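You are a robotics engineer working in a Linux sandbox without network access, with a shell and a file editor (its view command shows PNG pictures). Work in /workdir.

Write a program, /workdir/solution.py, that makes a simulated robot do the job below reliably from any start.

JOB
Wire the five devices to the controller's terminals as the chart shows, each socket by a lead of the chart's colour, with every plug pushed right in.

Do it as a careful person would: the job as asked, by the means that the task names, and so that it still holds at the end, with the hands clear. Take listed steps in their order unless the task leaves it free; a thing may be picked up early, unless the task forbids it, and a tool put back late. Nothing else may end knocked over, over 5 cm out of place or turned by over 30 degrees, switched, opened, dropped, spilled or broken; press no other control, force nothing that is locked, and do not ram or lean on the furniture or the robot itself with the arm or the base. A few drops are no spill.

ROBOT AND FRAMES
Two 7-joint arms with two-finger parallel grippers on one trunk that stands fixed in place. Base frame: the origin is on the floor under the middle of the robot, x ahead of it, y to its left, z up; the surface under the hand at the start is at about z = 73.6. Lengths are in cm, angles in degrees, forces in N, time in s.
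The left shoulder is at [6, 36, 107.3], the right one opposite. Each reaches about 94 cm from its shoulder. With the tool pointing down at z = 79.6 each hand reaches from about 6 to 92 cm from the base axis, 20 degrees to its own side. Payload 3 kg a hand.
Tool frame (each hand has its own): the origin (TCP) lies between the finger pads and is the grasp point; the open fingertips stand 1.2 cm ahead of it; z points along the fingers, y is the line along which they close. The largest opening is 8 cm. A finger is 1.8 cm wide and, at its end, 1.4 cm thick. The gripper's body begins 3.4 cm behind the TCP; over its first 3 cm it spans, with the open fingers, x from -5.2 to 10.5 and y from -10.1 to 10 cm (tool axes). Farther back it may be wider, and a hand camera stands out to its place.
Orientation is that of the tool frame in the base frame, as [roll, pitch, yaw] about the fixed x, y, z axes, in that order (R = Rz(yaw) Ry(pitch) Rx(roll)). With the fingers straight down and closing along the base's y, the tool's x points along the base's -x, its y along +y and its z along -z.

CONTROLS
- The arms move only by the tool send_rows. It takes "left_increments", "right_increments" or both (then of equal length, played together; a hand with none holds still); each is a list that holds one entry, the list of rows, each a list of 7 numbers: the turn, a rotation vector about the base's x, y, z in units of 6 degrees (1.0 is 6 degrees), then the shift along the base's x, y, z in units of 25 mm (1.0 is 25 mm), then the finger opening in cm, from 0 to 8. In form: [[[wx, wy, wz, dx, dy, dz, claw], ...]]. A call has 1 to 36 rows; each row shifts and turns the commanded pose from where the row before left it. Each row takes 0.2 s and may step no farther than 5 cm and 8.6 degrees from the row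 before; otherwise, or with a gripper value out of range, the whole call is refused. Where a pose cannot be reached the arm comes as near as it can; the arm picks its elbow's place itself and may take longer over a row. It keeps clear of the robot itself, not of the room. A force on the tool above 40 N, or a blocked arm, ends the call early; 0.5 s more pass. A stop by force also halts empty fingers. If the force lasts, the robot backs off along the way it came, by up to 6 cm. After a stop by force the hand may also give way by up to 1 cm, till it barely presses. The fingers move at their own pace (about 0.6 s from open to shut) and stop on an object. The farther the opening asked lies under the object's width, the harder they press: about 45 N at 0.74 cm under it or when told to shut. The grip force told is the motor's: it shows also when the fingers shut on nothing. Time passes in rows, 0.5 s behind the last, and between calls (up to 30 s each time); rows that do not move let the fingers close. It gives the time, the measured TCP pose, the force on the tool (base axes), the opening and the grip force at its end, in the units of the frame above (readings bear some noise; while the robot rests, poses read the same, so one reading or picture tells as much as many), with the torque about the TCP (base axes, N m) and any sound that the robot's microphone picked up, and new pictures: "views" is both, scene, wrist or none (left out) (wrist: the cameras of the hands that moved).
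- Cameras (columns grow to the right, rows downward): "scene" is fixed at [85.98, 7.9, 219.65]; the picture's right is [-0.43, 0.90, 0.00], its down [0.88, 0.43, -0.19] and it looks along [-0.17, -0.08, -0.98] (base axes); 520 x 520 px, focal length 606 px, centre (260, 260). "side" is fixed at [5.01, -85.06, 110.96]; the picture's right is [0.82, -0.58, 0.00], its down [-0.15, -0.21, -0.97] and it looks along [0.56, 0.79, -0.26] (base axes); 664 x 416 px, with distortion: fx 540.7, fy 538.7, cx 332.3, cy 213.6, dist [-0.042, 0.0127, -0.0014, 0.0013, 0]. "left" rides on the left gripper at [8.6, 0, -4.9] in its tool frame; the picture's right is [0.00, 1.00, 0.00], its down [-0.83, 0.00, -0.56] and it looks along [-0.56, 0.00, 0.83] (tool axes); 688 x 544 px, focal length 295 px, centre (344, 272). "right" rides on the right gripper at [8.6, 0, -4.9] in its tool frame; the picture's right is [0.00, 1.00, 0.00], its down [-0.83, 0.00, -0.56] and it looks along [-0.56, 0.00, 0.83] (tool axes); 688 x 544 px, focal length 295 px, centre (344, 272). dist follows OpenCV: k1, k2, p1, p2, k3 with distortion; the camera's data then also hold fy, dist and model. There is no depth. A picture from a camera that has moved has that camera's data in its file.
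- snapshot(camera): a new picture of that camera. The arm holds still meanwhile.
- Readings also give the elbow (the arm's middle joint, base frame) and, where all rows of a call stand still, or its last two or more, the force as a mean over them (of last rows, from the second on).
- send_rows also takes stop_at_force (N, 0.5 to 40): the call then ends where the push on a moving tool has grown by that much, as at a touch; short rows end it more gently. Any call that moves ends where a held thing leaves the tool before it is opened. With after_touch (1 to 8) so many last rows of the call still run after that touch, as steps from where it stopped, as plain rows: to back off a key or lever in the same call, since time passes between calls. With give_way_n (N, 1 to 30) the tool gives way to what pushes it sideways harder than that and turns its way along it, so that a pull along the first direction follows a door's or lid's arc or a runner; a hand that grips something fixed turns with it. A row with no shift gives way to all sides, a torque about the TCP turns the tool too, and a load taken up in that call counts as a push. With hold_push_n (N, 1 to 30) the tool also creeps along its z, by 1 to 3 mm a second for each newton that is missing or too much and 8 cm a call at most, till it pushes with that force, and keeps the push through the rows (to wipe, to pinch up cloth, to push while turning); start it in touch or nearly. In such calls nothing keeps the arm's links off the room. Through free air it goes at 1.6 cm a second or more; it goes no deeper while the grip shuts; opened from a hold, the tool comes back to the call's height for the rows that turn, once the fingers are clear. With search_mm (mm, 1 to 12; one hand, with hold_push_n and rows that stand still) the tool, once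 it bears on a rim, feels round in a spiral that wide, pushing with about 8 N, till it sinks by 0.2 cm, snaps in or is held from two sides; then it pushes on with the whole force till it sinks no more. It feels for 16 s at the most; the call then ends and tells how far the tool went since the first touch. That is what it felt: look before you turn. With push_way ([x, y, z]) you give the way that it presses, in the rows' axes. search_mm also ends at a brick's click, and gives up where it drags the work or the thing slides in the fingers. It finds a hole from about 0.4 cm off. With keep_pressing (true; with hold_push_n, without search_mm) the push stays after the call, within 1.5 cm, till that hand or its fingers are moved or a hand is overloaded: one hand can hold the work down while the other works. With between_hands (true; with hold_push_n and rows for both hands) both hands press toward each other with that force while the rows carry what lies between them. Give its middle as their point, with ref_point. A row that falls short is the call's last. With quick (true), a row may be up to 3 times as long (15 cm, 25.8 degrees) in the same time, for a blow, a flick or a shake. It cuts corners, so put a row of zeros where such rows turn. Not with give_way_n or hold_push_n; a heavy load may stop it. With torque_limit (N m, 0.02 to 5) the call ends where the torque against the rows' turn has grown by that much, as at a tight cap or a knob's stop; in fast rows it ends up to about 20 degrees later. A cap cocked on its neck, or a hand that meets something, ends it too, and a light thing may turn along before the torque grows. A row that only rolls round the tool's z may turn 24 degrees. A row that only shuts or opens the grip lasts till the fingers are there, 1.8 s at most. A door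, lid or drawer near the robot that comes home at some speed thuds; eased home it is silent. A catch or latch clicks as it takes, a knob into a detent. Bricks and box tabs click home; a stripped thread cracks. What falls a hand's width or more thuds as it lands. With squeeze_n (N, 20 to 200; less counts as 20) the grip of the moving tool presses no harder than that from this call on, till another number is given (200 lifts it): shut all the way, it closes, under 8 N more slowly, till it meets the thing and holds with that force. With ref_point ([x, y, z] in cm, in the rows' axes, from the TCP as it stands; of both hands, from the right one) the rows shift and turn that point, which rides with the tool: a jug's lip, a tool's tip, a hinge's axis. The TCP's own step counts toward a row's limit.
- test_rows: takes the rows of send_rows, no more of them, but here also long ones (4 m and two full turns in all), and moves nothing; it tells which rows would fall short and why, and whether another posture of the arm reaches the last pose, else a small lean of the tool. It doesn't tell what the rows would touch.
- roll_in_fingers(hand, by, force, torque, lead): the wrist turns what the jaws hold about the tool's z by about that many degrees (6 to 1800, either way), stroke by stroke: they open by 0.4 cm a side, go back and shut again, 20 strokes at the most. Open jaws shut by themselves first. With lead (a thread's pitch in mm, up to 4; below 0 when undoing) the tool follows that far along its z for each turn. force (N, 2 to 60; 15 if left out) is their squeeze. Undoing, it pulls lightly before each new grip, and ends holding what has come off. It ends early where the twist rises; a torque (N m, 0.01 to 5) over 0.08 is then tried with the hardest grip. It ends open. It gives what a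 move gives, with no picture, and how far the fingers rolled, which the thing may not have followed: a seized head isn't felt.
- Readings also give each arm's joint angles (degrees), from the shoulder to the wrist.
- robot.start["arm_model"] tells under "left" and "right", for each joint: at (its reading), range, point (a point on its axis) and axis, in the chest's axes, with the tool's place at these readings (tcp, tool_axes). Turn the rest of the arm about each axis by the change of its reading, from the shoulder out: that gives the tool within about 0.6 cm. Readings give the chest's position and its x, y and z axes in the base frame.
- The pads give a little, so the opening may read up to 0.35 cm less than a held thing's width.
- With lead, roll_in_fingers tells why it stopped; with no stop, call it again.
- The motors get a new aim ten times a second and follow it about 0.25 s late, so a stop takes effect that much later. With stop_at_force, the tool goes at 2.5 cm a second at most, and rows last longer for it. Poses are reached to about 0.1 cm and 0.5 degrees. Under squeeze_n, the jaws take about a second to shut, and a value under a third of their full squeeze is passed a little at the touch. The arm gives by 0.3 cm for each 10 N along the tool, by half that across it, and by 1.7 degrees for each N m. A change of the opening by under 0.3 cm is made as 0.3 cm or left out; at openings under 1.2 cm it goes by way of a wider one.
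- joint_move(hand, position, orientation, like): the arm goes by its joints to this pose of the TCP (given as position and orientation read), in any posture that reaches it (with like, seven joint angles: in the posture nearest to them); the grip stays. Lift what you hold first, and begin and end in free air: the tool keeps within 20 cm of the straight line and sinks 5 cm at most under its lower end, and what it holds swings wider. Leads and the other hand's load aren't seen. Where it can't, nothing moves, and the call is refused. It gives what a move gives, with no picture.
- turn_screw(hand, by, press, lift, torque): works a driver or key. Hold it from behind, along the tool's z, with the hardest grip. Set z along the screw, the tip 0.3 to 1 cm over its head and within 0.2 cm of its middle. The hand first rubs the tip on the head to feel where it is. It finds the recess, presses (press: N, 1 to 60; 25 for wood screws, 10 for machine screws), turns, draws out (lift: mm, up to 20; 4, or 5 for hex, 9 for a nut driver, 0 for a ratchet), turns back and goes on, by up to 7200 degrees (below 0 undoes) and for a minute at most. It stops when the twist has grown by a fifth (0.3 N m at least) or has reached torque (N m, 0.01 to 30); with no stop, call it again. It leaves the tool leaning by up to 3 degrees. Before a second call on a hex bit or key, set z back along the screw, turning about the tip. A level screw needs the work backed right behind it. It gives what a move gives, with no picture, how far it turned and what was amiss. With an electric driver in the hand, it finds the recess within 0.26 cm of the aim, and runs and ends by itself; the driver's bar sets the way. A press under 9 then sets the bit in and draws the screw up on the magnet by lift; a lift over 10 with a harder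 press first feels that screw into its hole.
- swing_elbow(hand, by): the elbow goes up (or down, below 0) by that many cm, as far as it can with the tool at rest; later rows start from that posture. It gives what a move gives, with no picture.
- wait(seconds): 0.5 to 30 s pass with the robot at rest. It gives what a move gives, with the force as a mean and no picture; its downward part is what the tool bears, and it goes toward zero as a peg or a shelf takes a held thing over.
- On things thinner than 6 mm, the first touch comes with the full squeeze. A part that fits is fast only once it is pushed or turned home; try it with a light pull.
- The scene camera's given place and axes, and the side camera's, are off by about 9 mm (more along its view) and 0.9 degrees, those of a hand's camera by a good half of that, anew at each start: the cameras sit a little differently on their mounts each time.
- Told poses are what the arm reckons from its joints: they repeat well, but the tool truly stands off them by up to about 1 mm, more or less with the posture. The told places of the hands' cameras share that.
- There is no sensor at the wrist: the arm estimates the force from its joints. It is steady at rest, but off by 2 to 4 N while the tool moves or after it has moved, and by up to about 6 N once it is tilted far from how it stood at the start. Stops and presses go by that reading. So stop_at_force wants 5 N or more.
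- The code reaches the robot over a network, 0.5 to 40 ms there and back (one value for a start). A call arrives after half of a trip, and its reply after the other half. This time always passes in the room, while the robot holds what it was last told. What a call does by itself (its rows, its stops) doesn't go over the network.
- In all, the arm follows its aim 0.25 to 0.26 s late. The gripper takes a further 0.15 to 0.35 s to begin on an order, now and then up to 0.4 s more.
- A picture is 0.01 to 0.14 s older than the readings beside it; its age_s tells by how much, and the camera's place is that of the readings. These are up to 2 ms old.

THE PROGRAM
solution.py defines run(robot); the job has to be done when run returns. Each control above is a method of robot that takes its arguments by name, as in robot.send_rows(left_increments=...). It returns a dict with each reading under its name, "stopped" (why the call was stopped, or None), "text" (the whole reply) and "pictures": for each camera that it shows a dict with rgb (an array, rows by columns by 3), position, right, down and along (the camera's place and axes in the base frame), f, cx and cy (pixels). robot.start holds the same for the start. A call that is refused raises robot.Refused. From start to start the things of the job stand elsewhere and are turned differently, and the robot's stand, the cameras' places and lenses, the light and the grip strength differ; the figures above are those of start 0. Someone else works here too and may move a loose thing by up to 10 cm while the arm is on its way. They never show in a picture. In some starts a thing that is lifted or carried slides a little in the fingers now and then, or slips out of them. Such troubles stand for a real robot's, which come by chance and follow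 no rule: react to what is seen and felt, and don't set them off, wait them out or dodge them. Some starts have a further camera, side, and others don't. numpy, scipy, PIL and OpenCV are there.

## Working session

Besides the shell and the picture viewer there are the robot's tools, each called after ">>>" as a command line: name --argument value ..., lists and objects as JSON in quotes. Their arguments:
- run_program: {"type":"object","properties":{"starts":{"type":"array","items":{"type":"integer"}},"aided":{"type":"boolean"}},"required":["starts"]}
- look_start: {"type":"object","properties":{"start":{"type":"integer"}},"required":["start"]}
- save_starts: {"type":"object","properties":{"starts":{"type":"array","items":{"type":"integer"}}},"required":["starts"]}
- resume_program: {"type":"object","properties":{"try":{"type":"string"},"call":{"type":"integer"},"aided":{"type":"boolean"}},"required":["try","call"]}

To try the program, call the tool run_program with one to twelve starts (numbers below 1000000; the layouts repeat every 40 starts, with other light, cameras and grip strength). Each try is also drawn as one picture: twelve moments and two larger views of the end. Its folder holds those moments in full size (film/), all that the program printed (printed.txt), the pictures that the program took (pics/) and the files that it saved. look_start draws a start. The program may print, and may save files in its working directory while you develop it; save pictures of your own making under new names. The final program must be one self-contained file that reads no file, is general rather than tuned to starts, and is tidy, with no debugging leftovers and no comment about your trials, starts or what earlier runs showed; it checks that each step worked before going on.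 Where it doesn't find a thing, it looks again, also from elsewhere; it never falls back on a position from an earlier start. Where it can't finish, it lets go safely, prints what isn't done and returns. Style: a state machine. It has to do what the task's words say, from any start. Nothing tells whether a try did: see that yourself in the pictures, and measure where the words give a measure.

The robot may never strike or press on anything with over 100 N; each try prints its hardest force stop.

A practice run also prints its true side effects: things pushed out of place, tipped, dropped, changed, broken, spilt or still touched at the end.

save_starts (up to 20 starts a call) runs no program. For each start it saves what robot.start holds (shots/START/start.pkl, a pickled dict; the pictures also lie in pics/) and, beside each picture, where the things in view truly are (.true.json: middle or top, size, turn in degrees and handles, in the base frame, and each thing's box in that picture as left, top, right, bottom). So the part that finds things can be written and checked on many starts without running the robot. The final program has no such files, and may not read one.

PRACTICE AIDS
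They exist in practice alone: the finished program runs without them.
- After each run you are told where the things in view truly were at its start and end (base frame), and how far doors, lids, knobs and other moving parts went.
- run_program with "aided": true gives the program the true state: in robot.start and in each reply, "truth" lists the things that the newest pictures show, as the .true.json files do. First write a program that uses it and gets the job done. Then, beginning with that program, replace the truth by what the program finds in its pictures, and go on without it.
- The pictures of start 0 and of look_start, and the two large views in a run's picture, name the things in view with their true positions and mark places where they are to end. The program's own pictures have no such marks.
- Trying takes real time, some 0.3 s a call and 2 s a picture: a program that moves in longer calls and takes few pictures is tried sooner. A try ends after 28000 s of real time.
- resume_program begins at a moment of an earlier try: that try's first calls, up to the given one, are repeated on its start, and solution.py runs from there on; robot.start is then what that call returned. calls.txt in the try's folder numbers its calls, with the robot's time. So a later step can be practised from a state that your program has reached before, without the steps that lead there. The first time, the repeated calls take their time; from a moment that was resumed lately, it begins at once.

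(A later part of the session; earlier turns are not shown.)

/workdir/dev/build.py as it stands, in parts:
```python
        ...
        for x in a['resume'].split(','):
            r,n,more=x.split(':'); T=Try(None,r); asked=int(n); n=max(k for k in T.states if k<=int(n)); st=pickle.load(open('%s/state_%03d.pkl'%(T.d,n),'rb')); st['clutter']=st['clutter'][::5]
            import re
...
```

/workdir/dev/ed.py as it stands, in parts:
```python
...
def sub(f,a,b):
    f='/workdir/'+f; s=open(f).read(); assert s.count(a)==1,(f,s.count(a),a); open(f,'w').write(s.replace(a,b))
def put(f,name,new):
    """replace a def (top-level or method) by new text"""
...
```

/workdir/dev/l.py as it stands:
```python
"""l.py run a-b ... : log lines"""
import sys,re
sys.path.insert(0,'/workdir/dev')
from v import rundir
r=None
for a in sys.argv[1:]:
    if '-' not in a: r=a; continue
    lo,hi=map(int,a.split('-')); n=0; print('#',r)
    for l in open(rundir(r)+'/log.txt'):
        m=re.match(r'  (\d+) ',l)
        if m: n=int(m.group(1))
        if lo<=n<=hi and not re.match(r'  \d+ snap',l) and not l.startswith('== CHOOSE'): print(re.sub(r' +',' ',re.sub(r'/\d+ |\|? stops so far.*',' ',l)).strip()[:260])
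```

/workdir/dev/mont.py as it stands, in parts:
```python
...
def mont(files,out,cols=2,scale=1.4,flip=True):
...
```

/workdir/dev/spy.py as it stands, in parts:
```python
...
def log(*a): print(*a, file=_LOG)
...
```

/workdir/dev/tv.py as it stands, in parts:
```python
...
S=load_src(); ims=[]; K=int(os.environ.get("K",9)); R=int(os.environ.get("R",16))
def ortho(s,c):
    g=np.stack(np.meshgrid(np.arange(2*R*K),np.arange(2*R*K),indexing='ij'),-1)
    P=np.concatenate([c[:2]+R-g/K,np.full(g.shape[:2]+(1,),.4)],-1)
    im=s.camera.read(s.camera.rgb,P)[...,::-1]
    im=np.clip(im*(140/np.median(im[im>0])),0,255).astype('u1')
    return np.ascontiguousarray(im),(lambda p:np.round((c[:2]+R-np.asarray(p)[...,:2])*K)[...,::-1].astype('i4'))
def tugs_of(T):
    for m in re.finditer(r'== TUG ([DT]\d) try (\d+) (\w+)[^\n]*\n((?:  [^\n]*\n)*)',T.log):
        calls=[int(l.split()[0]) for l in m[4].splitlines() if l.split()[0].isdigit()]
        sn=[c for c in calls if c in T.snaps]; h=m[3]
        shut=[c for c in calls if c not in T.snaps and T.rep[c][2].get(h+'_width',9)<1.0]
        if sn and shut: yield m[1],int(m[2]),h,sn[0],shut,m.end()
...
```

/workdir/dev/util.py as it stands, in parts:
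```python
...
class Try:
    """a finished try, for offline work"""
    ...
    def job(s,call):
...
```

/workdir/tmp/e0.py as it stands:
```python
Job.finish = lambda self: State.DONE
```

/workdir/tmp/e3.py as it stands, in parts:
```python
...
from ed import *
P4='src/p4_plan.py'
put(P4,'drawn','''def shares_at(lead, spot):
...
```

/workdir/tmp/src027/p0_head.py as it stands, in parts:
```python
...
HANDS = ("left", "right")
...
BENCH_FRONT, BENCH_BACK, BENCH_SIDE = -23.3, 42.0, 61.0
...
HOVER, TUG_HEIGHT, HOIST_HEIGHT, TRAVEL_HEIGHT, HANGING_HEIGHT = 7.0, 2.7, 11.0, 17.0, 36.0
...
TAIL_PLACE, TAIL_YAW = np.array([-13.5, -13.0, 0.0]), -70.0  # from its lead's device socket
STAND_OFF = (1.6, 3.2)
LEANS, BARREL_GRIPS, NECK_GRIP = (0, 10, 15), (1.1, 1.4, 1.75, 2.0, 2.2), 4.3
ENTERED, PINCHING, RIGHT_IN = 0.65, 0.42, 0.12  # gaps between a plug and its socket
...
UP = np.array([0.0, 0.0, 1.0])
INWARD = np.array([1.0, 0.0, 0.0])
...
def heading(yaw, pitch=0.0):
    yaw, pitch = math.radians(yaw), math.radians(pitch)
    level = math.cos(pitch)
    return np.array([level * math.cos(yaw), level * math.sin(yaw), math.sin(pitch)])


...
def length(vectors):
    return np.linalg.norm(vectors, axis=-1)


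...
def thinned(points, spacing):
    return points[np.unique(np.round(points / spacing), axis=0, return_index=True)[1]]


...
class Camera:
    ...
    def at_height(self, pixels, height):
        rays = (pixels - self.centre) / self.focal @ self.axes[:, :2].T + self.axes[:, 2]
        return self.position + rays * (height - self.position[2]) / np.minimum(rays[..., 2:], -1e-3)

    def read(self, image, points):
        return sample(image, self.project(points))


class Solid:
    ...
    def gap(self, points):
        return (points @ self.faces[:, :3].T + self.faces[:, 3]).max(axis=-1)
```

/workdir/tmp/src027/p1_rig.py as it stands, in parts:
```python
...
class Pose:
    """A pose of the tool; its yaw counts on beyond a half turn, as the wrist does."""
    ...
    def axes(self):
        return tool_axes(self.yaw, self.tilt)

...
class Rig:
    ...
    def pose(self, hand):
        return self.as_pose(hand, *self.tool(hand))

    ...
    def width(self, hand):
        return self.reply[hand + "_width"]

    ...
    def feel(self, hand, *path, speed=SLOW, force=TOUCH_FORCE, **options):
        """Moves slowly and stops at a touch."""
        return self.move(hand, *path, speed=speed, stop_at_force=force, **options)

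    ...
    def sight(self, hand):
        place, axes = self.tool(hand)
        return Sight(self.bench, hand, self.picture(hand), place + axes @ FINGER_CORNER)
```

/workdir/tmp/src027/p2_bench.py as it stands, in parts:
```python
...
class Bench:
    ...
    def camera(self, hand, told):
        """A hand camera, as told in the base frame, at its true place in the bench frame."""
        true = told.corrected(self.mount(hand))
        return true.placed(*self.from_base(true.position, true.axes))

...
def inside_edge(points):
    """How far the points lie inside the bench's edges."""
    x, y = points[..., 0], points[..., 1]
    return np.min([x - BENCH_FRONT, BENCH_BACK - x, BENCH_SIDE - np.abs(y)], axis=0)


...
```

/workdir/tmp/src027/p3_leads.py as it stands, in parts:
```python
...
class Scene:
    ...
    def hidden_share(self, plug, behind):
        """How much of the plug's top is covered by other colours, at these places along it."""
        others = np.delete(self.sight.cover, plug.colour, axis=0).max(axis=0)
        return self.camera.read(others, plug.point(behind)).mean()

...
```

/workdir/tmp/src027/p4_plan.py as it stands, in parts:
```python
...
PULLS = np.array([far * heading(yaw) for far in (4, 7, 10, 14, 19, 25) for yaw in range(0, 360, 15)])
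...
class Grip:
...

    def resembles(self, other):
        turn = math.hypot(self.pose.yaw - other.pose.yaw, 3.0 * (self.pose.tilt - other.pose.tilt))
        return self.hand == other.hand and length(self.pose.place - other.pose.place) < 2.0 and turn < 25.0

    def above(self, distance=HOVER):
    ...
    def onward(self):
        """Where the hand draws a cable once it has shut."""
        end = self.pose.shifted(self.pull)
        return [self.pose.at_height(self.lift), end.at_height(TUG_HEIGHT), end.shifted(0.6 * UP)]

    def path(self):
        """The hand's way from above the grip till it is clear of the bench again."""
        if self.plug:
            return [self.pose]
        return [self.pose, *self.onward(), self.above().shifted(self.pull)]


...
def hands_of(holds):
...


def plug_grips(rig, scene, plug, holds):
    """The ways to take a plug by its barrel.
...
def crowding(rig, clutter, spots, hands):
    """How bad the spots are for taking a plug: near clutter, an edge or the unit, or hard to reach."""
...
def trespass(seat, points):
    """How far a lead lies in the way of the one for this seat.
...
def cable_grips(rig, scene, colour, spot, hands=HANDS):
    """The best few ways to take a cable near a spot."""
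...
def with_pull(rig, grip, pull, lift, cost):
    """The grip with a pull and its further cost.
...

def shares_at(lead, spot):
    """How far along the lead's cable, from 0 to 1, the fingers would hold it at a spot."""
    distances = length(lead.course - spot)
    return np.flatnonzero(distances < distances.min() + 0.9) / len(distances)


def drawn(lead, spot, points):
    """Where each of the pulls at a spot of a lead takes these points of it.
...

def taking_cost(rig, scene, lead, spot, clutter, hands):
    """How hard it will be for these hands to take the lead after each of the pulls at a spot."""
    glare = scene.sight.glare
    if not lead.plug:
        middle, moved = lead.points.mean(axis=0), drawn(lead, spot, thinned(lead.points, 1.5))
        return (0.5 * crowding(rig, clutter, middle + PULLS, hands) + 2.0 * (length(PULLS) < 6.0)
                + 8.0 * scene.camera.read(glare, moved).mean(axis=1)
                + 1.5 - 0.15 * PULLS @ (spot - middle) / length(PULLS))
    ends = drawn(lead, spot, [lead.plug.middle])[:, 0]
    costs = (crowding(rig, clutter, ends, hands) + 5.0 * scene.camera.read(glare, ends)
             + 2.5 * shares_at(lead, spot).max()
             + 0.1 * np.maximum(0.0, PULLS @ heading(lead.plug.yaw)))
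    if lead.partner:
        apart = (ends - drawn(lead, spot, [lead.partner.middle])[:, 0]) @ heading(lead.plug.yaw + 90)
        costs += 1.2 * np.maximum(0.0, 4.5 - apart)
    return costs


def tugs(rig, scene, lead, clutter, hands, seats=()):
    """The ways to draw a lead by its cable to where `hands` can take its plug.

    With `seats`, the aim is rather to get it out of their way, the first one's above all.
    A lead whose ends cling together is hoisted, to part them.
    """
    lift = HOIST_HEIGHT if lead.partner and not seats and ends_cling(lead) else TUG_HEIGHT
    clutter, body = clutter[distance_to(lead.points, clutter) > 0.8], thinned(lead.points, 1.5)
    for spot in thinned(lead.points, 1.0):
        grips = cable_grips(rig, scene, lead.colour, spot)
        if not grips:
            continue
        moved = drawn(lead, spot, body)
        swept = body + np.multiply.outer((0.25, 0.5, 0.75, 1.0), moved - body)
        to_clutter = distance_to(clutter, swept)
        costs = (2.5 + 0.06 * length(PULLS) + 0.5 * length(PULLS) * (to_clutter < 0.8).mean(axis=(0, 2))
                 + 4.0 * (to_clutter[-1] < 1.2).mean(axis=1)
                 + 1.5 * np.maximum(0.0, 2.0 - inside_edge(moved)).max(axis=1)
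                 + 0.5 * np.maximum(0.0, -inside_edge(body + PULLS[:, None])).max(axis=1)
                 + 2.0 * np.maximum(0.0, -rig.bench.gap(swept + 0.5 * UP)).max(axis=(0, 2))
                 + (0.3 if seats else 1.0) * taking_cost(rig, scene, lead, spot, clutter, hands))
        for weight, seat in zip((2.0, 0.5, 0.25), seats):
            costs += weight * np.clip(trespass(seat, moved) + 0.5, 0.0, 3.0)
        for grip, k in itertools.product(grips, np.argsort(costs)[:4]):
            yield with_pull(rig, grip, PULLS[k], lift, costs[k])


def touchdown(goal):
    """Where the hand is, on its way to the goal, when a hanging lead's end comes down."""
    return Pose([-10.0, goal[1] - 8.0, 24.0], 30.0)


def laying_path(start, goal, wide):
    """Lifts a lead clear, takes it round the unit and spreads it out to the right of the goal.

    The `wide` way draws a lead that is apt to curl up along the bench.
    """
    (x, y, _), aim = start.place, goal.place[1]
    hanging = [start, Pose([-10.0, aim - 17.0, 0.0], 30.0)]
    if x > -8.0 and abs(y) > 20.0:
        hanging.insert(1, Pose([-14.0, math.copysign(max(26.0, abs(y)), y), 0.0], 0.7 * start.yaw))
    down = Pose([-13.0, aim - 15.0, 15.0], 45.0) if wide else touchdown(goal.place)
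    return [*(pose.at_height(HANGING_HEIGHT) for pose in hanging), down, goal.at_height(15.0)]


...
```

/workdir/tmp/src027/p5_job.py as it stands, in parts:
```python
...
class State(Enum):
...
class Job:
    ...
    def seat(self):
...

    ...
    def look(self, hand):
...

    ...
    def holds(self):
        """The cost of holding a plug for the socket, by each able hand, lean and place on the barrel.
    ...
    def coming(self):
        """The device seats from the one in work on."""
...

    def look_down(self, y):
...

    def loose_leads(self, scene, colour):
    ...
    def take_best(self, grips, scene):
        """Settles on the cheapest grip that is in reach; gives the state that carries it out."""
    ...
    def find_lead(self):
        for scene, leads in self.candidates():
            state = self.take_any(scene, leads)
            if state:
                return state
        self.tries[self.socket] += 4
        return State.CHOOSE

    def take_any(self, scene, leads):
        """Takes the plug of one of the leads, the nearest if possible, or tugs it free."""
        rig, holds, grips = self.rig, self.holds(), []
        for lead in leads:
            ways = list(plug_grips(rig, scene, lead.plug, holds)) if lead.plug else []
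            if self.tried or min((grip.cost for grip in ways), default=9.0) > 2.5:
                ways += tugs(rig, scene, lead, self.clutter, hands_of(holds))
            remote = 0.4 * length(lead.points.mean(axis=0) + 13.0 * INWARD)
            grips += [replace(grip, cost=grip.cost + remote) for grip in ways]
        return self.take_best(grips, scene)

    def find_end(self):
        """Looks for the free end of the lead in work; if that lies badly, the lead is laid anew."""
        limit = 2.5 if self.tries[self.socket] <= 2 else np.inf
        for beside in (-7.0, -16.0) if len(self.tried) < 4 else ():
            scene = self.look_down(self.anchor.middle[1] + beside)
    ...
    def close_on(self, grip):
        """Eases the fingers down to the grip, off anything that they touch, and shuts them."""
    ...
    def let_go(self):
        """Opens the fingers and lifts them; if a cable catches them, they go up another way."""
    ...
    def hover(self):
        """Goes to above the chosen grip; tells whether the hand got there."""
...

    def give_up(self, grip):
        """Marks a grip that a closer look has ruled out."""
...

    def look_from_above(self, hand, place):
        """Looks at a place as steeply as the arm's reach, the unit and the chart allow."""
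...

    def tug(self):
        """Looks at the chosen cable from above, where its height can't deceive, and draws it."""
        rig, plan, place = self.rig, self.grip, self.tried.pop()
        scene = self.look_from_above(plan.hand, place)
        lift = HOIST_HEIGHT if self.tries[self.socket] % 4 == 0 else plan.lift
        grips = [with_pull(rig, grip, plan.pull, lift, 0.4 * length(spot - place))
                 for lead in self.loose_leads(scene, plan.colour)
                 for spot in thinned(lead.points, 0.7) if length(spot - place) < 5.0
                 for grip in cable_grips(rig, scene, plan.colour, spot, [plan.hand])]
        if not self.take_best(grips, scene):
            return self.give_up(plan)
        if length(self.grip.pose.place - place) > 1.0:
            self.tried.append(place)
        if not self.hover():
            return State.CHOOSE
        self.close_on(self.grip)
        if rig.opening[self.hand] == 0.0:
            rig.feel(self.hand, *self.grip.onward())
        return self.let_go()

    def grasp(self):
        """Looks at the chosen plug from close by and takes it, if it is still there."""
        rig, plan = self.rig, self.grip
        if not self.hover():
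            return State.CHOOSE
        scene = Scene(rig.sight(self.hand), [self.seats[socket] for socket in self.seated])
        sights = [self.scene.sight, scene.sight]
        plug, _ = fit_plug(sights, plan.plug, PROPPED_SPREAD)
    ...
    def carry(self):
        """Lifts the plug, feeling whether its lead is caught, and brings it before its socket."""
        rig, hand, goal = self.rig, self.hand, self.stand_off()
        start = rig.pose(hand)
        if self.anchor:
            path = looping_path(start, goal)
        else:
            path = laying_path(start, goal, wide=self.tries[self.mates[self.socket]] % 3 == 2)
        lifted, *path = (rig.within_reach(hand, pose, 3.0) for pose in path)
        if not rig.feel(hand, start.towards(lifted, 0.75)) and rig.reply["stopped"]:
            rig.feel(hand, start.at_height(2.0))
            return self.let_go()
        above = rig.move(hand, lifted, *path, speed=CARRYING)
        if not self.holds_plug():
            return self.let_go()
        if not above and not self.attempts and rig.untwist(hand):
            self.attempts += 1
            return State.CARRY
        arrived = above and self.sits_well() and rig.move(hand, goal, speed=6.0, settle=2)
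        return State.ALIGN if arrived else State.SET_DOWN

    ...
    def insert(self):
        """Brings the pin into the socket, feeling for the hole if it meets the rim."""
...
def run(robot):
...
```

View /workdir/tmp/m.png

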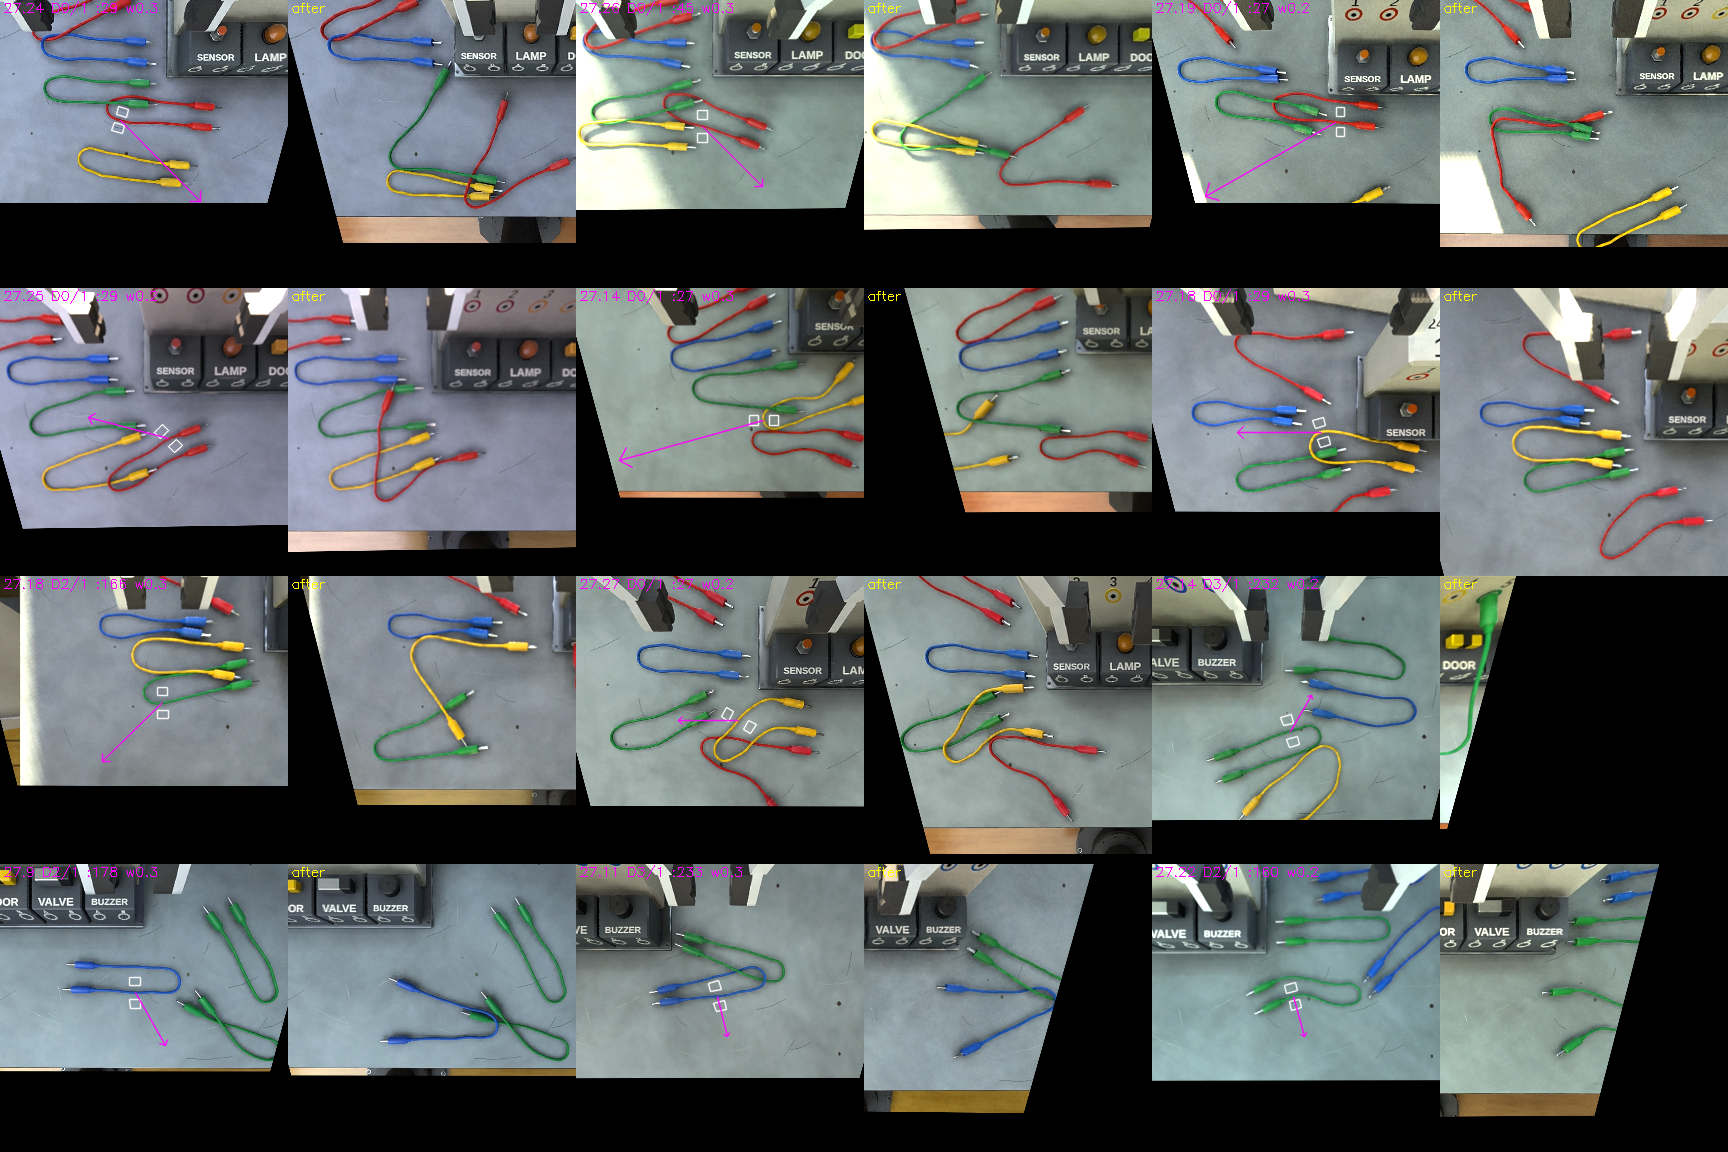

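```bash
cd /workdir && python3 dev/l.py 27.19 45-56; grep -n "def inside_edge" -A5 src/*.py; cat dev/ed.py; python3 dev/l.py 27.19 634-678 | cut -c1-120
```

```text
# 27.19
FIT red [-3.93 22.94 0.61] y-75.0 p1.9 d [0.03 0.02 0.01] dy-0.5 dp2.0 [1. 0. 1. 0.] c8
46 85.3 l[-3.84 22.42 3.57] y-55 t0.1 F[-1 0 0] w2.54
47 86.7 l[-3.8 22.49 1.69] y-55 t0.5 F[0 1 1] w2.54
48 88.0 l[-3.83 22.42 1.37] y-55 t0.5 F[ 0 -1 1] w2.54
49 89.3 l[-3.83 22.42 1.38] y-55 t0.5 F[ 0 -1 1] w1.09
== CARRY D0 try 2 left cost 2.80 [-3.8 22.47 1.37] y-55 t0 red None
50 97.1 l[-3.84 22.42 19.39] y-55 t0.4 F[-1 1 0] w1.09
51 100.8 l[-3.78 22.42 27.36] y-55 t0.4 F[0 0 0] w1.09
52 107.2 l[-4.35 16.1 15.03] y-0 t0.3 F[-1 0 0] w1.09
53 110.1 l[-4.36 16.12 4. ] y-0 t0.2 F[-1 0 0] w1.09
== ALIGN D0 try 2 off [0.48 0. 0.77] lean 0.2 skew 0.0
FIT red [-5.06 16.2 3.23] y-0.0 p0.0 d [-0.23 0.08 -0. ] dy0.0 dp0.0 [0.99 0. ] c25
FIT red [-5.08 16.2 3.23] y-0.0 p-0.0 d [-0.25 0.08 -0. ] dy0.0 dp-0.0 [0.99 0. ] c14
== SET_DOWN D0 try 2
55 118.2 l[-9.45 10.02 13.99] y-37 t0.2 F[1 1 0] w1.09
56 124.2 l[-12.04 7.02 4.44] y-55 t-0.1 F[-1 1 1] w1.09
src/p2_bench.py:232:def inside_edge(points):
src/p2_bench.py-233-    """How far the points lie inside the bench's edges."""
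src/p2_bench.py-234-    x, y = points[..., 0], points[..., 1]
src/p2_bench.py-235-    return np.min([x - BENCH_FRONT, BENCH_BACK - x, BENCH_SIDE - np.abs(y)], axis=0)
src/p2_bench.py-236-
src/p2_bench.py-237-
import re
def sub(f,a,b):
    f='/workdir/'+f; s=open(f).read(); assert s.count(a)==1,(f,s.count(a),a); open(f,'w').write(s.replace(a,b))
def put(f,name,new):
    """replace a def (top-level or method) by new text"""
    f='/workdir/'+f; L=open(f).read().split('\n')
    k=[i for i,l in enumerate(L) if re.match(r'\s*(def|class) %s\b'%name,l)]
    ind=len(new)-len(new.lstrip(' '))
    if new: k=[i for i in k if len(L[i])-len(L[i].lstrip())==ind]
    assert len(k)==1,(name,k); i=k[0]; ind=len(L[i])-len(L[i].lstrip()); j=i+1
    while j<len(L) and (not L[j].strip() or len(L[j])-len(L[j].lstrip())>ind): j+=1
    if new:
        while not L[j-1].strip(): j-=1
    L[i:j]=new.rstrip('\n').split('\n') if new else []
    open(f,'w').write('\n'.join(L).rstrip('\n')+'\n')
# 27.19
FIT blue [-4.5 -8.96 3.28] y-0.3 p0.7 d [0.21 0.05 0.01] dy0.0 dp0.9 [0.97 0.03] c55
FIT blue [-4.58 -8.96 3.32] y-0.3 p4.4 d [0.13 0.04 0.05] dy0.0 dp4.7 [0.97 0. ] c25
635 1333.7 r[-4.75 -8.95 4.11] y0 t10.2 F[-3 -1 -1] w1.09
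636 1334.8 r[-4.27 -8.97 4.12] y0 t10.3 F[-3 -1 -1] w1.09
== INSERT D7 try 1 off [-0.66 0.04 1.04] lean 10.2 skew 0.0
637 1336.8 r[-3.57 -8.93 4.03] y0 t10.9 F[-7 -1 1] w1.09 STOP asked
638 1353.6 r[-3.13 -8.95 3.85] y1 t11.1 F[-9 0 1] w1.09 the right tool went since the first touch: [0.42, 0.09, -0.17]
639 1355.8 r[-3.24 -8.95 3.87] y1 t11.1 F[1 1 0] w1.09
640 1357.9 r[-3.56 -8.99 3.87] y1 t11.1 F[-2 0 1] w1.09
641 1360.0 r[-3.86 -8.96 3.91] y1 t11.1 F[-1 -1 -1] w1.09
642 1362.0 r[-4.05 -9. 3.87] y1 t11.1 F[-1 0 0] w1.09
643 1362.7 r[-3.88 -9.16 3.86] y1 t11.0 F[-1 0 0] w1.09
644 1364.3 r[-5.35 -9.08 4.1 ] y-0 t10.0 F[-1 -1 0] w1.09
645 1366.0 r[-7.62 -8.99 4.14] y-0 t10.2 F[-1 0 0] w1.09
646 1367.8 r[-5.56 -8.96 4.03] y-0 t10.2 F[-2 -1 -2] w1.09
== ALIGN D7 try 1 off [-0.66 0.04 1.04] lean 10.2 skew 0.0
FIT blue [-4.7 -8.9 3.13] y-0.2 p0.4 d [0.02 0.02 0. ] dy0.0 dp0.4 [0.99 0.01] c25
FIT blue [-4.77 -8.9 3.15] y-0.2 p2.3 d [-0.04 0.02 0.02] dy0.0 dp2.3 [0.99 0. ] c21
648 1369.1 r[-4.8 -8.98 4.12] y0 t10.1 F[-3 -1 -1] w1.09
649 1370.3 r[-4.25 -8.99 4.07] y-0 t9.4 F[-1 -1 0] w1.09
== INSERT D7 try 1 off [-0.68 0.06 1.04] lean 9.8 skew 0.0
650 1372.5 r[-3.28 -8.92 3.99] y0 t9.8 F[-3 -1 -4] w1.09 STOP asked
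651 1374.7 r[-3.17 -8.95 3.95] y0 t10.1 F[-11 0 1] w1.09
652 1376.6 r[-3.08 -8.91 3.95] y0 t9.9 F[-14 1 0] w1.09
653 1377.3 r[-3.09 -8.92 3.93] y0 t10.3 F[-6 0 -3] w1.09
== PRESS D7 try 1 short 0.69
654 1379.5 r[-3.06 -8.92 3.92] y0 t10.4 F[-11 0 1] w1.09
655 1381.6 r[-2.97 -8.94 3.93] y0 t10.2 F[-18 -1 0] w1.09
656 1383.8 r[-2.86 -8.93 3.92] y0 t10.2 F[-27 0 2] w1.09
657 1385.7 r[-2.81 -8.93 3.95] y0 t10.1 F[-28 -1 2] w1.09
658 1387.7 r[-2.78 -8.93 3.95] y0 t10.0 F[-31 -1 2] w1.09
659 1389.6 r[-2.76 -8.93 3.96] y0 t9.8 F[-30 -1 0] w1.09
660 1391.5 r[-2.74 -8.96 3.95] y0 t10.0 F[-29 -1 -1] w1.09
661 1393.5 r[-2.72 -8.96 3.95] y0 t10.1 F[-33 0 2] w1.09
662 1394.2 r[-2.73 -8.95 3.96] y0 t10.3 F[ 0 1 -4] w1.09
== RELEASE D7 try 1 short 0.33
663 1396.2 r[-2.83 -8.96 3.84] y0 t10.8 F[-5 0 -2] w1.99
664 1399.5 r[-4.07 -9. 10.94] y0 t10.1 F[-1 0 -2] w1.99
GAP D7 0.46
== PUSH_FROM_BEHIND D7 try 1
666 1403.4 r[-5.29 -9.04 3.71] y0 t9.4 F[-1 0 0] w1.99
667 1404.8 r[-5.3 -9.03 3.71] y-0 t9.1 F[-2 0 0] w0.62
668 1407.5 r[-5.02 -9.06 3.71] y-0 t9.1 F[-2 -1 0] w1.13
669 1409.6 r[-4.76 -9.03 3.66] y0 t8.7 F[-5 0 0] w0.55
670 1411.7 r[-4.72 -9.03 3.66] y-0 t9.0 F[-12 1 1] w0.55
671 1413.9 r[-4.52 -9. 3.66] y-0 t8.9 F[-17 1 1] w0.55
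672 1416.0 r[-4.29 -8.96 3.74] y-0 t8.9 F[-19 2 0] w0.55 heard: snap
673 1418.2 r[-4.28 -8.94 3.74] y-0 t8.6 F[-28 0 2] w0.55
674 1420.1 r[-4.27 -8.94 3.74] y-0 t8.8 F[-31 2 3] w0.55
675 1420.8 r[-4.28 -8.97 3.76] y-0 t8.8 F[-1 3 -1] w0.55
== RELEASE D7 try 1 short 0.13
676 1422.0 r[-4.34 -9.02 3.77] y-0 t8.9 F[-2 1 -1] w1.95
677 1425.3 r[-5.5 -9.02 10.56] y-0 t8.9 F[-1 0 -2] w1.95
GAP D7 -0.00
== FIND_END T8 try 1
```

```bash
cd /workdir && python3 - <<'E'
import sys; sys.path.insert(0,'dev')
from ed import *
P='src/p4_plan.py'; J='src/p5_job.py'; H='src/p0_head.py'
put(P,'shares_at','''def shares_at(lead, grip):
    """How far along the lead's cable, from 0 to 1, the fingers would hold it in this grip."""
    distances = length((lead.course - grip.pose.place)[:, :2])
    return np.flatnonzero(distances < max(distances.min() + 0.9, grip.opening / 2)) / len(distances)
''')
put(P,'drawn','''def drawn(lead, grip, points):
    """Where each of the pulls at a grip on a lead takes these points of it.

    They lag sideways, the more the farther they are from the fingers.
    """
    moved = np.asarray(points) + PULLS[:, None]
    if lead.plug:
        shares = cKDTree(lead.course).query(points)[1] / len(lead.course)
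        slack = np.abs(np.subtract.outer(shares, shares_at(lead, grip))).min(axis=1)
        left = heading(lead.plug.yaw + 90)
        sideways = PULLS @ left * np.minimum(1.0, 6.5 / length(PULLS))
        moved -= np.multiply.outer(np.outer(sideways, np.minimum(1.0, 1.6 * slack)), left)
    return moved
''')
put(P,'taking_cost','''def taking_cost(rig, scene, lead, grip, clutter, hands):
    """How hard it will be for these hands to take the lead after each of the pulls at a grip."""
    glare = scene.sight.glare
    if not lead.plug:
        middle, moved = lead.points.mean(axis=0), drawn(lead, grip, thinned(lead.points, 1.5))
        return (0.5 * crowding(rig, clutter, middle + PULLS, hands) + 2.0 * (length(PULLS) < 6.0)
                + 8.0 * scene.camera.read(glare, moved).mean(axis=1)
                + 1.5 - 0.15 * PULLS @ (grip.pose.place - middle) / length(PULLS))
    ends = drawn(lead, grip, [lead.plug.middle])[:, 0]
    costs = (crowding(rig, clutter, ends, hands) + 5.0 * scene.camera.read(glare, ends)
             + 2.5 * shares_at(lead, grip).max()
             + 0.1 * np.maximum(0.0, PULLS @ heading(lead.plug.yaw)))
    if lead.partner:
        apart = ends - drawn(lead, grip, [lead.partner.middle])[:, 0]
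        costs += 1.2 * np.maximum(0.0, 4.5 - apart @ heading(lead.plug.yaw + 90))
    return costs


def edge_cost(body, moved, pushing):
    """The risk that each of the pulls takes a lead off the bench, or another that it pushes along."""
    inside = np.minimum(inside_edge(moved), BENCH_SIDE - 6.0 - np.abs(moved[..., 1]))
    return (1.5 * np.maximum(0.0, 2.0 + 3.0 * pushing - inside).max(axis=1)
            + 0.5 * np.maximum(0.0, -inside_edge(body + PULLS[:, None])).max(axis=1))
''')
sub(P,'''        moved = drawn(lead, spot, body)
''','''        moved = drawn(lead, grips[0], body)
''')
sub(P,'''        costs = (2.5 + 0.06 * length(PULLS) + 0.5 * length(PULLS) * (to_clutter < 0.8).mean(axis=(0, 2))
                 + 4.0 * (to_clutter[-1] < 1.2).mean(axis=1)
                 + 1.5 * np.maximum(0.0, 2.0 - inside_edge(moved)).max(axis=1)
                 + 0.5 * np.maximum(0.0, -inside_edge(body + PULLS[:, None])).max(axis=1)
                 + 2.0 * np.maximum(0.0, -rig.bench.gap(swept + 0.5 * UP)).max(axis=(0, 2))
                 + (0.3 if seats else 1.0) * taking_cost(rig, scene, lead, spot, clutter, hands))
''','''        costs = (2.5 + length(PULLS) * (0.06 + 0.5 * (to_clutter < 0.8).mean(axis=(0, 2)))
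                 + 4.0 * (to_clutter[-1] < 1.2).mean(axis=1)
                 + edge_cost(body, moved, to_clutter.min(axis=0) < 0.8)
                 + 2.0 * np.maximum(0.0, -rig.bench.gap(swept + 0.5 * UP)).max(axis=(0, 2))
                 + (0.3 if seats else 1.0) * taking_cost(rig, scene, lead, grips[0], clutter, hands))
''')
put(P,'touchdown','''def touchdown(goal, way=0):
    """Where the hand is, on its way to the goal, when a hanging lead's end comes down."""
    x, beside, height, yaw = TOUCHDOWNS[way % len(TOUCHDOWNS)]
    return Pose([x, goal[1] + beside, height], yaw)
''')
put(P,'laying_path','''def laying_path(start, goal, way):
    """Lifts a lead clear, takes it round the unit and spreads it out to the right of the goal.

    Way 0 suits a plain lead; the others are for one that is bent or apt to curl up.
    """
    (x, y, _), down = start.place, touchdown(goal.place, way)
    hanging = [start, Pose([down.place[0], goal.place[1] - 17.0, 0.0], down.yaw)]
    if x > -8.0 and abs(y) > 20.0:
        hanging.insert(1, Pose([-14.0, math.copysign(max(26.0, abs(y)), y), 0.0], 0.7 * start.yaw))
    return [*(pose.at_height(HANGING_HEIGHT) for pose in hanging), down, goal.at_height(15.0)]
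''')
sub(H,'''STAND_OFF = (1.6, 3.2)
''','''TOUCHDOWNS = ((-10, -8, 24, 30), (-15, -10, 20, 60), (-15, -8, 24, 20), (-13, -15, 15, 45))
STAND_OFF = (1.6, 3.2)
''')
sub(J,'''laying_path(start, goal, wide=self.tries[self.mates[self.socket]] % 3 == 2)''','''laying_path(start, goal, way=self.tries[self.mates[self.socket]])''')
put(J,'clear','''    def tugs_at(self, scene, lead):
        """The ways to draw a lead free for taking, or one of another colour out of the way."""
        if lead.colour == self.seat.colour:
            grips = tugs(self.rig, scene, lead, self.clutter, hands_of(self.holds()))
        else:
            grips = tugs(self.rig, scene, lead, self.clutter, HANDS, self.coming())
        stubborn = self.tries[self.socket] % 4 == 0
        return [replace(grip, lift=HOIST_HEIGHT) if stubborn else grip for grip in grips]

    def clear(self):
        """Draws loose leads out of the way of the next one."""
        self.scene = scene = self.look_down(self.seat.middle[1] - 7.0)
        if self.tries[self.socket] > 4:
            return State.FIND_LEAD
        grips = [grip for colour in COLOURS if colour != self.seat.colour
                 for lead in self.loose_leads(scene, colour)
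                 if trespass(self.seat, lead.points) > 1.0 for grip in self.tugs_at(scene, lead)]
        return self.take_best(grips, scene) or State.FIND_LEAD
''')
put(J,'take_any','''    def take_any(self, scene, leads):
        """Takes the plug of one of the leads, the nearest if possible, or tugs it free."""
        grips = []
        for lead in leads:
            ways = []
            if lead.plug:
                burden = 4.0 * (scene.hidden_share(lead.plug, np.arange(3.0, 7.0, 0.1)) > 0.04)
                ways = [grip.dearer(burden)
                        for grip in plug_grips(self.rig, scene, lead.plug, self.holds())]
            if self.tried or min((grip.cost for grip in ways), default=9.0) > 2.5:
                ways += self.tugs_at(scene, lead)
            remote = 0.4 * length(lead.points.mean(axis=0) + 13.0 * INWARD)
            grips += [grip.dearer(remote) for grip in ways]
        return self.take_best(grips, scene)
''')
sub(P,'''    def resembles(self, other):
        turn = math.hypot(self.pose.yaw - other.pose.yaw, 3.0 * (self.pose.tilt - other.pose.tilt))
        return self.hand == other.hand and length(self.pose.place - other.pose.place) < 2.0 and turn < 25.0
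''','''    def dearer(self, more):
        return replace(self, cost=self.cost + more)

    def resembles(self, other):
        turn = math.hypot(self.pose.yaw - other.pose.yaw, 3.0 * (self.pose.tilt - other.pose.tilt))
        near = length(self.pose.place - other.pose.place) < 2.0
        return self.hand == other.hand and near and turn < 25.0
''')
put(J,'tug','''    def tug(self):
        """Looks at the chosen cable from above, where its height can't deceive, and draws it.

        If the whole lead shows from there, the pull is planned anew.
        """
        rig, plan, place = self.rig, self.grip, self.tried.pop()
        scene, grips = self.look_from_above(plan.hand, place), []
        for lead in self.loose_leads(scene, plan.colour):
            spots = [spot for spot in thinned(lead.points, 0.7) if length(spot - place) < 5.0]
            if spots and lead.partner:
                grips += [grip.dearer(0.15 * length(grip.pose.place - place))
                          for grip in self.tugs_at(scene, lead)]
            else:
                grips += [with_pull(rig, grip, plan.pull, plan.lift, 9.0 + 0.6 * length(spot - place))
                          for spot in spots
                          for grip in cable_grips(rig, scene, plan.colour, spot, [plan.hand])]
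        if not self.take_best(grips, scene):
            return self.give_up(plan)
        if length(self.grip.pose.place - place) > 1.0:
            self.tried.append(place)
        if not self.hover():
            return State.CHOOSE
        self.close_on(self.grip)
        if rig.opening[self.hand] == 0.0 and rig.width(self.hand) > 0.05:
            rig.feel(self.hand, *self.grip.onward())
        return self.let_go()
''')
E
cat > dev/tp.py <<'E'
"""tp.py run[:socket] ... : old pull (magenta) against the present planner's from the top view (cyan)"""
from tv import *
import time
for a in sys.argv[1:]:
    r,*so=a.split(':'); T=Try(S,r)
    for sock,tr,h,sn,shut,end in [t for t in tugs_of(T) if not so or t[0] in so or f'{t[0]}/{t[1]}' in so]:
        p0=T.job(shut[0]).rig.pose(h); p1=T.job(shut[-1]).rig.pose(h); t0=time.time()
        col=['red','yellow','green','blue'].index(re.findall(r'== TUG [^\n]* (red|yellow|green|blue) ',T.log[:end])[-1])
        j=T.job(sn); j.socket=('DT'.index(sock[0]),int(sock[1])); j.tries[j.socket]=tr
        j.clutter=pickle.load(open(T.d+'/state_%03d.pkl'%min(k for k in T.states if k>sn),'rb'))['clutter'].astype(float)
        sc=j.look(h); c=p0.place; im,I=ortho(sc.sight,c); G=[]
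        for l in j.loose_leads(sc,col):
            if l.partner and S.length(l.points-c).min()<5:
                G+=[g.dearer(.15*S.length(g.pose.place-c)) for g in j.tugs_at(sc,l)]; cv2.circle(im,tuple(I(l.plug.middle).tolist()),2,(255,255,255),-1)
        cv2.arrowedLine(im,tuple(I(p0.place).tolist()),tuple(I(p1.place).tolist()),(255,0,255),1,cv2.LINE_AA); txt='part'
        if G:
            g=min(G,key=lambda g:g.cost); txt='c%.1f h%.0f'%(g.cost,g.lift)
            for s in (1,-1): cv2.polylines(im,[I(g.pose.place+np.array([[a,s*(g.opening/2+b),1.2] for a,b in ((-.9,0),(.9,0),(.9,1.43),(-.9,1.43))])@g.pose.axes.T)],True,(255,255,255),1,cv2.LINE_AA)
            cv2.arrowedLine(im,tuple(I(g.pose.place).tolist()),tuple(I(g.pose.place+g.pull).tolist()),(255,255,0),1,cv2.LINE_AA)
        cv2.putText(im,f'{r} {sock}/{tr} {txt} {time.time()-t0:.0f}s',(3,12),0,.45,(255,0,255),1); ims.append(im)
mont(ims,'/workdir/tmp/m.png',6,1)
E
K=7 R=20 python3 dev/tp.py 27.9:D5:D8:D6 27.24:D0:D4/1 27.26:D0:D6 27.19:D0:D2/1 27.25:D0 27.14:D0 27.18:D0:D2:D3 27.27:D8 2>/dev/null
```

```text
(no output)
```

View /workdir/tmp/m.png

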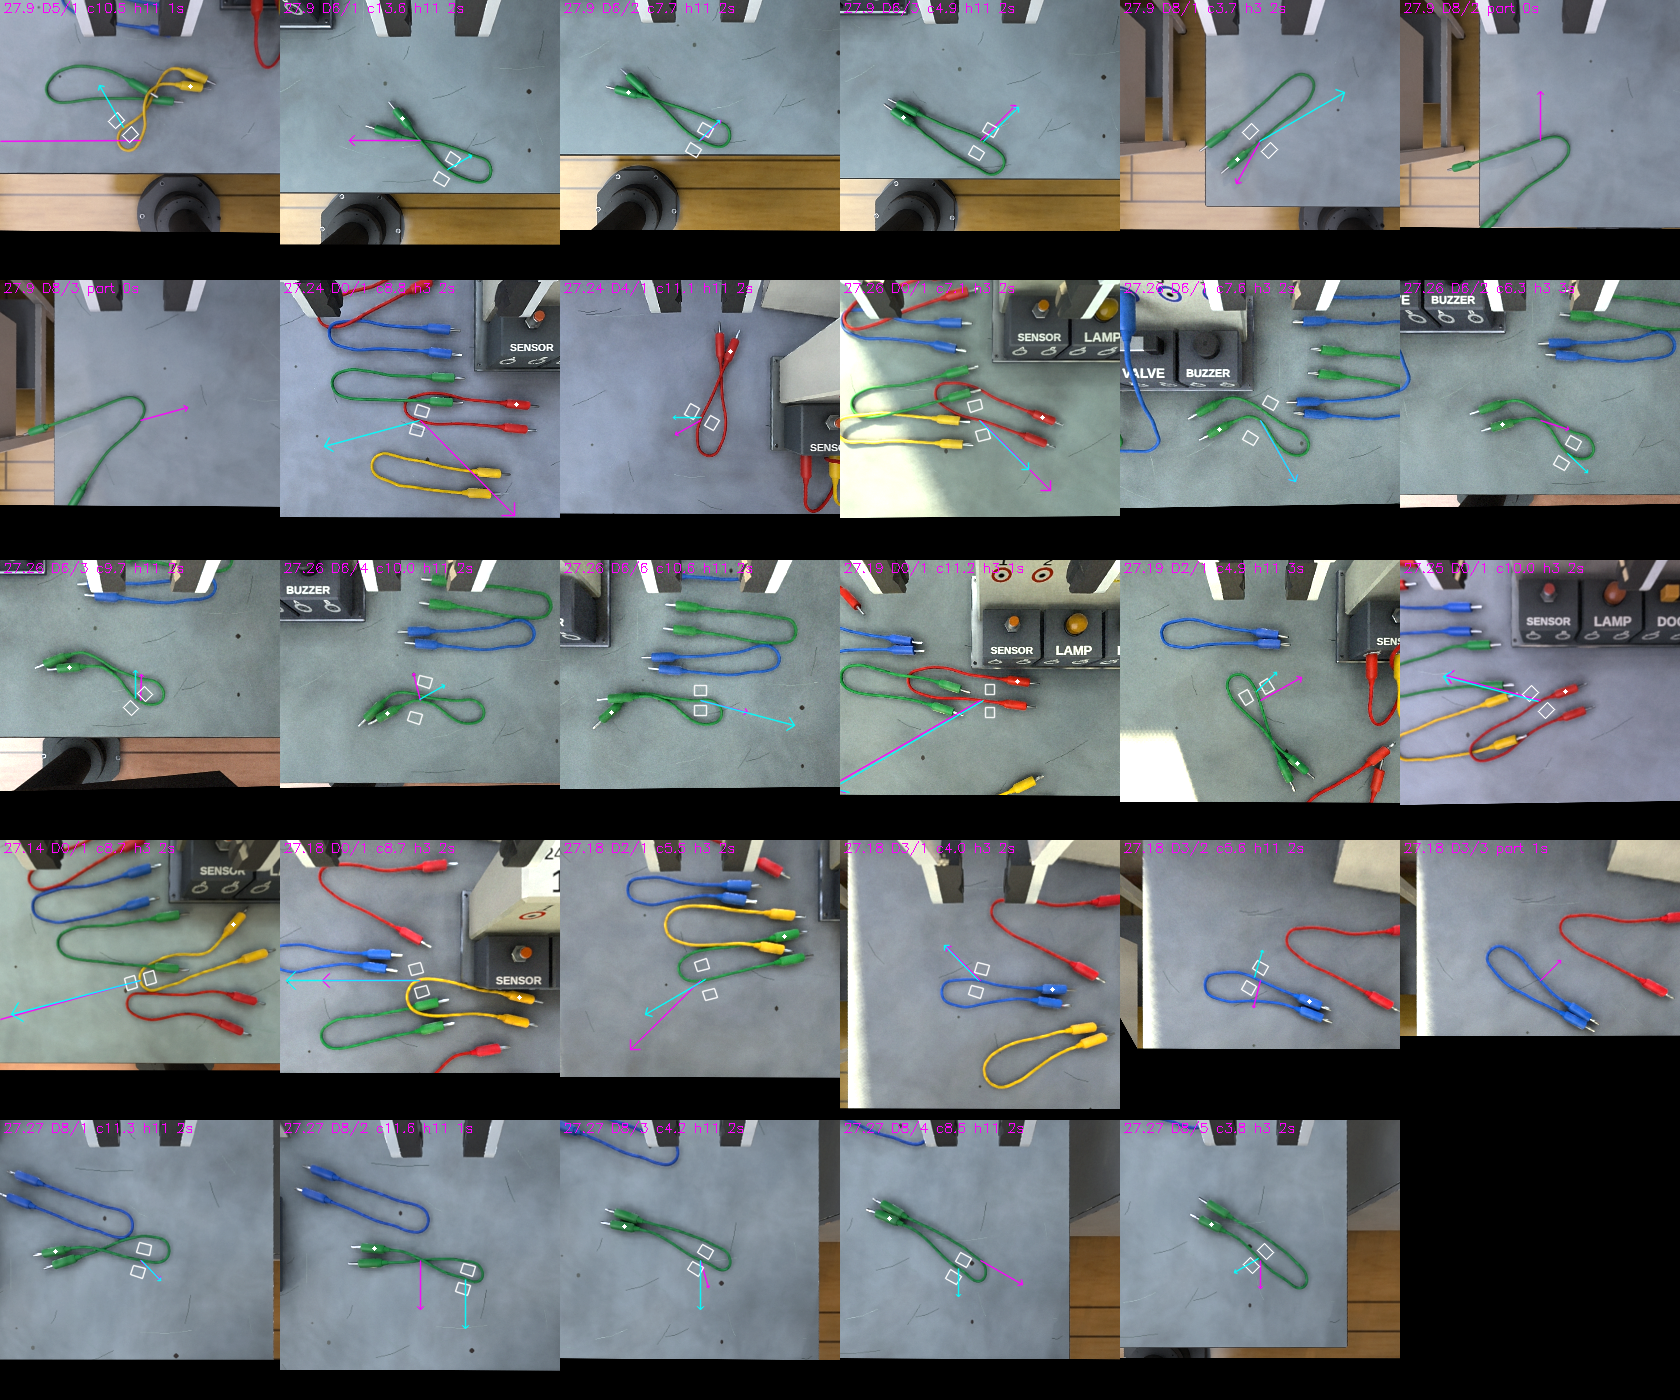

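```bash
cd /workdir && python3 - <<'E'
import sys; sys.path.insert(0,'dev')
from ed import *
P='src/p4_plan.py'
sub(P,'''        shares = cKDTree(lead.course).query(points)[1] / len(lead.course)
''','''        far_end = lead.partner.middle if lead.partner else lead.course[-1]
        line = np.vstack([lead.plug.middle, lead.course, far_end])
        shares = cKDTree(line).query(points)[1] / len(line)
''')
E
K=7 R=20 python3 dev/tp.py 27.9:D5:D6 27.24:D4 27.27:D8/1:D8/2 27.19:D2/1:D2/2 2>/dev/null
```

```text
(no output)
```

View /workdir/tmp/m.png

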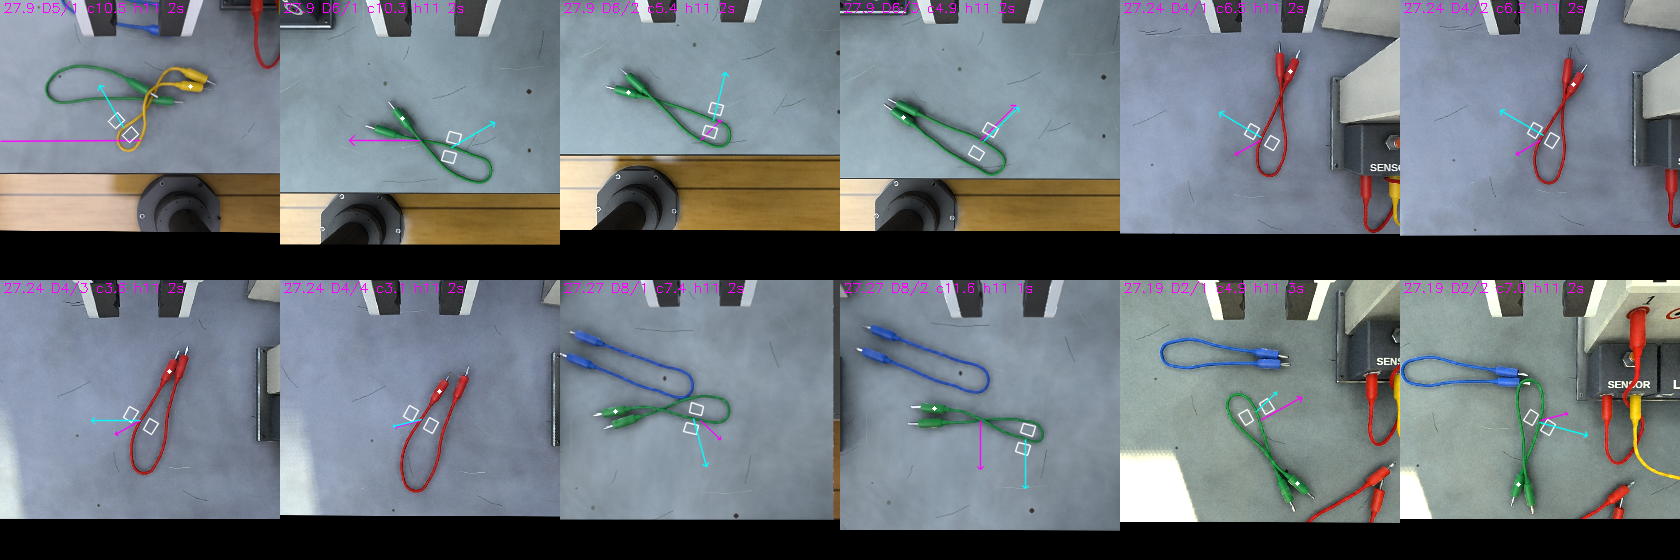

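```bash
cd /workdir && python3 dev/build.py resume=27.9:392:2,27.26:461:1 extra=tmp/e0.py
```

```text
/workdir/runs/027_start9 391 803.9
/workdir/runs/027_start26 459 890.2
```

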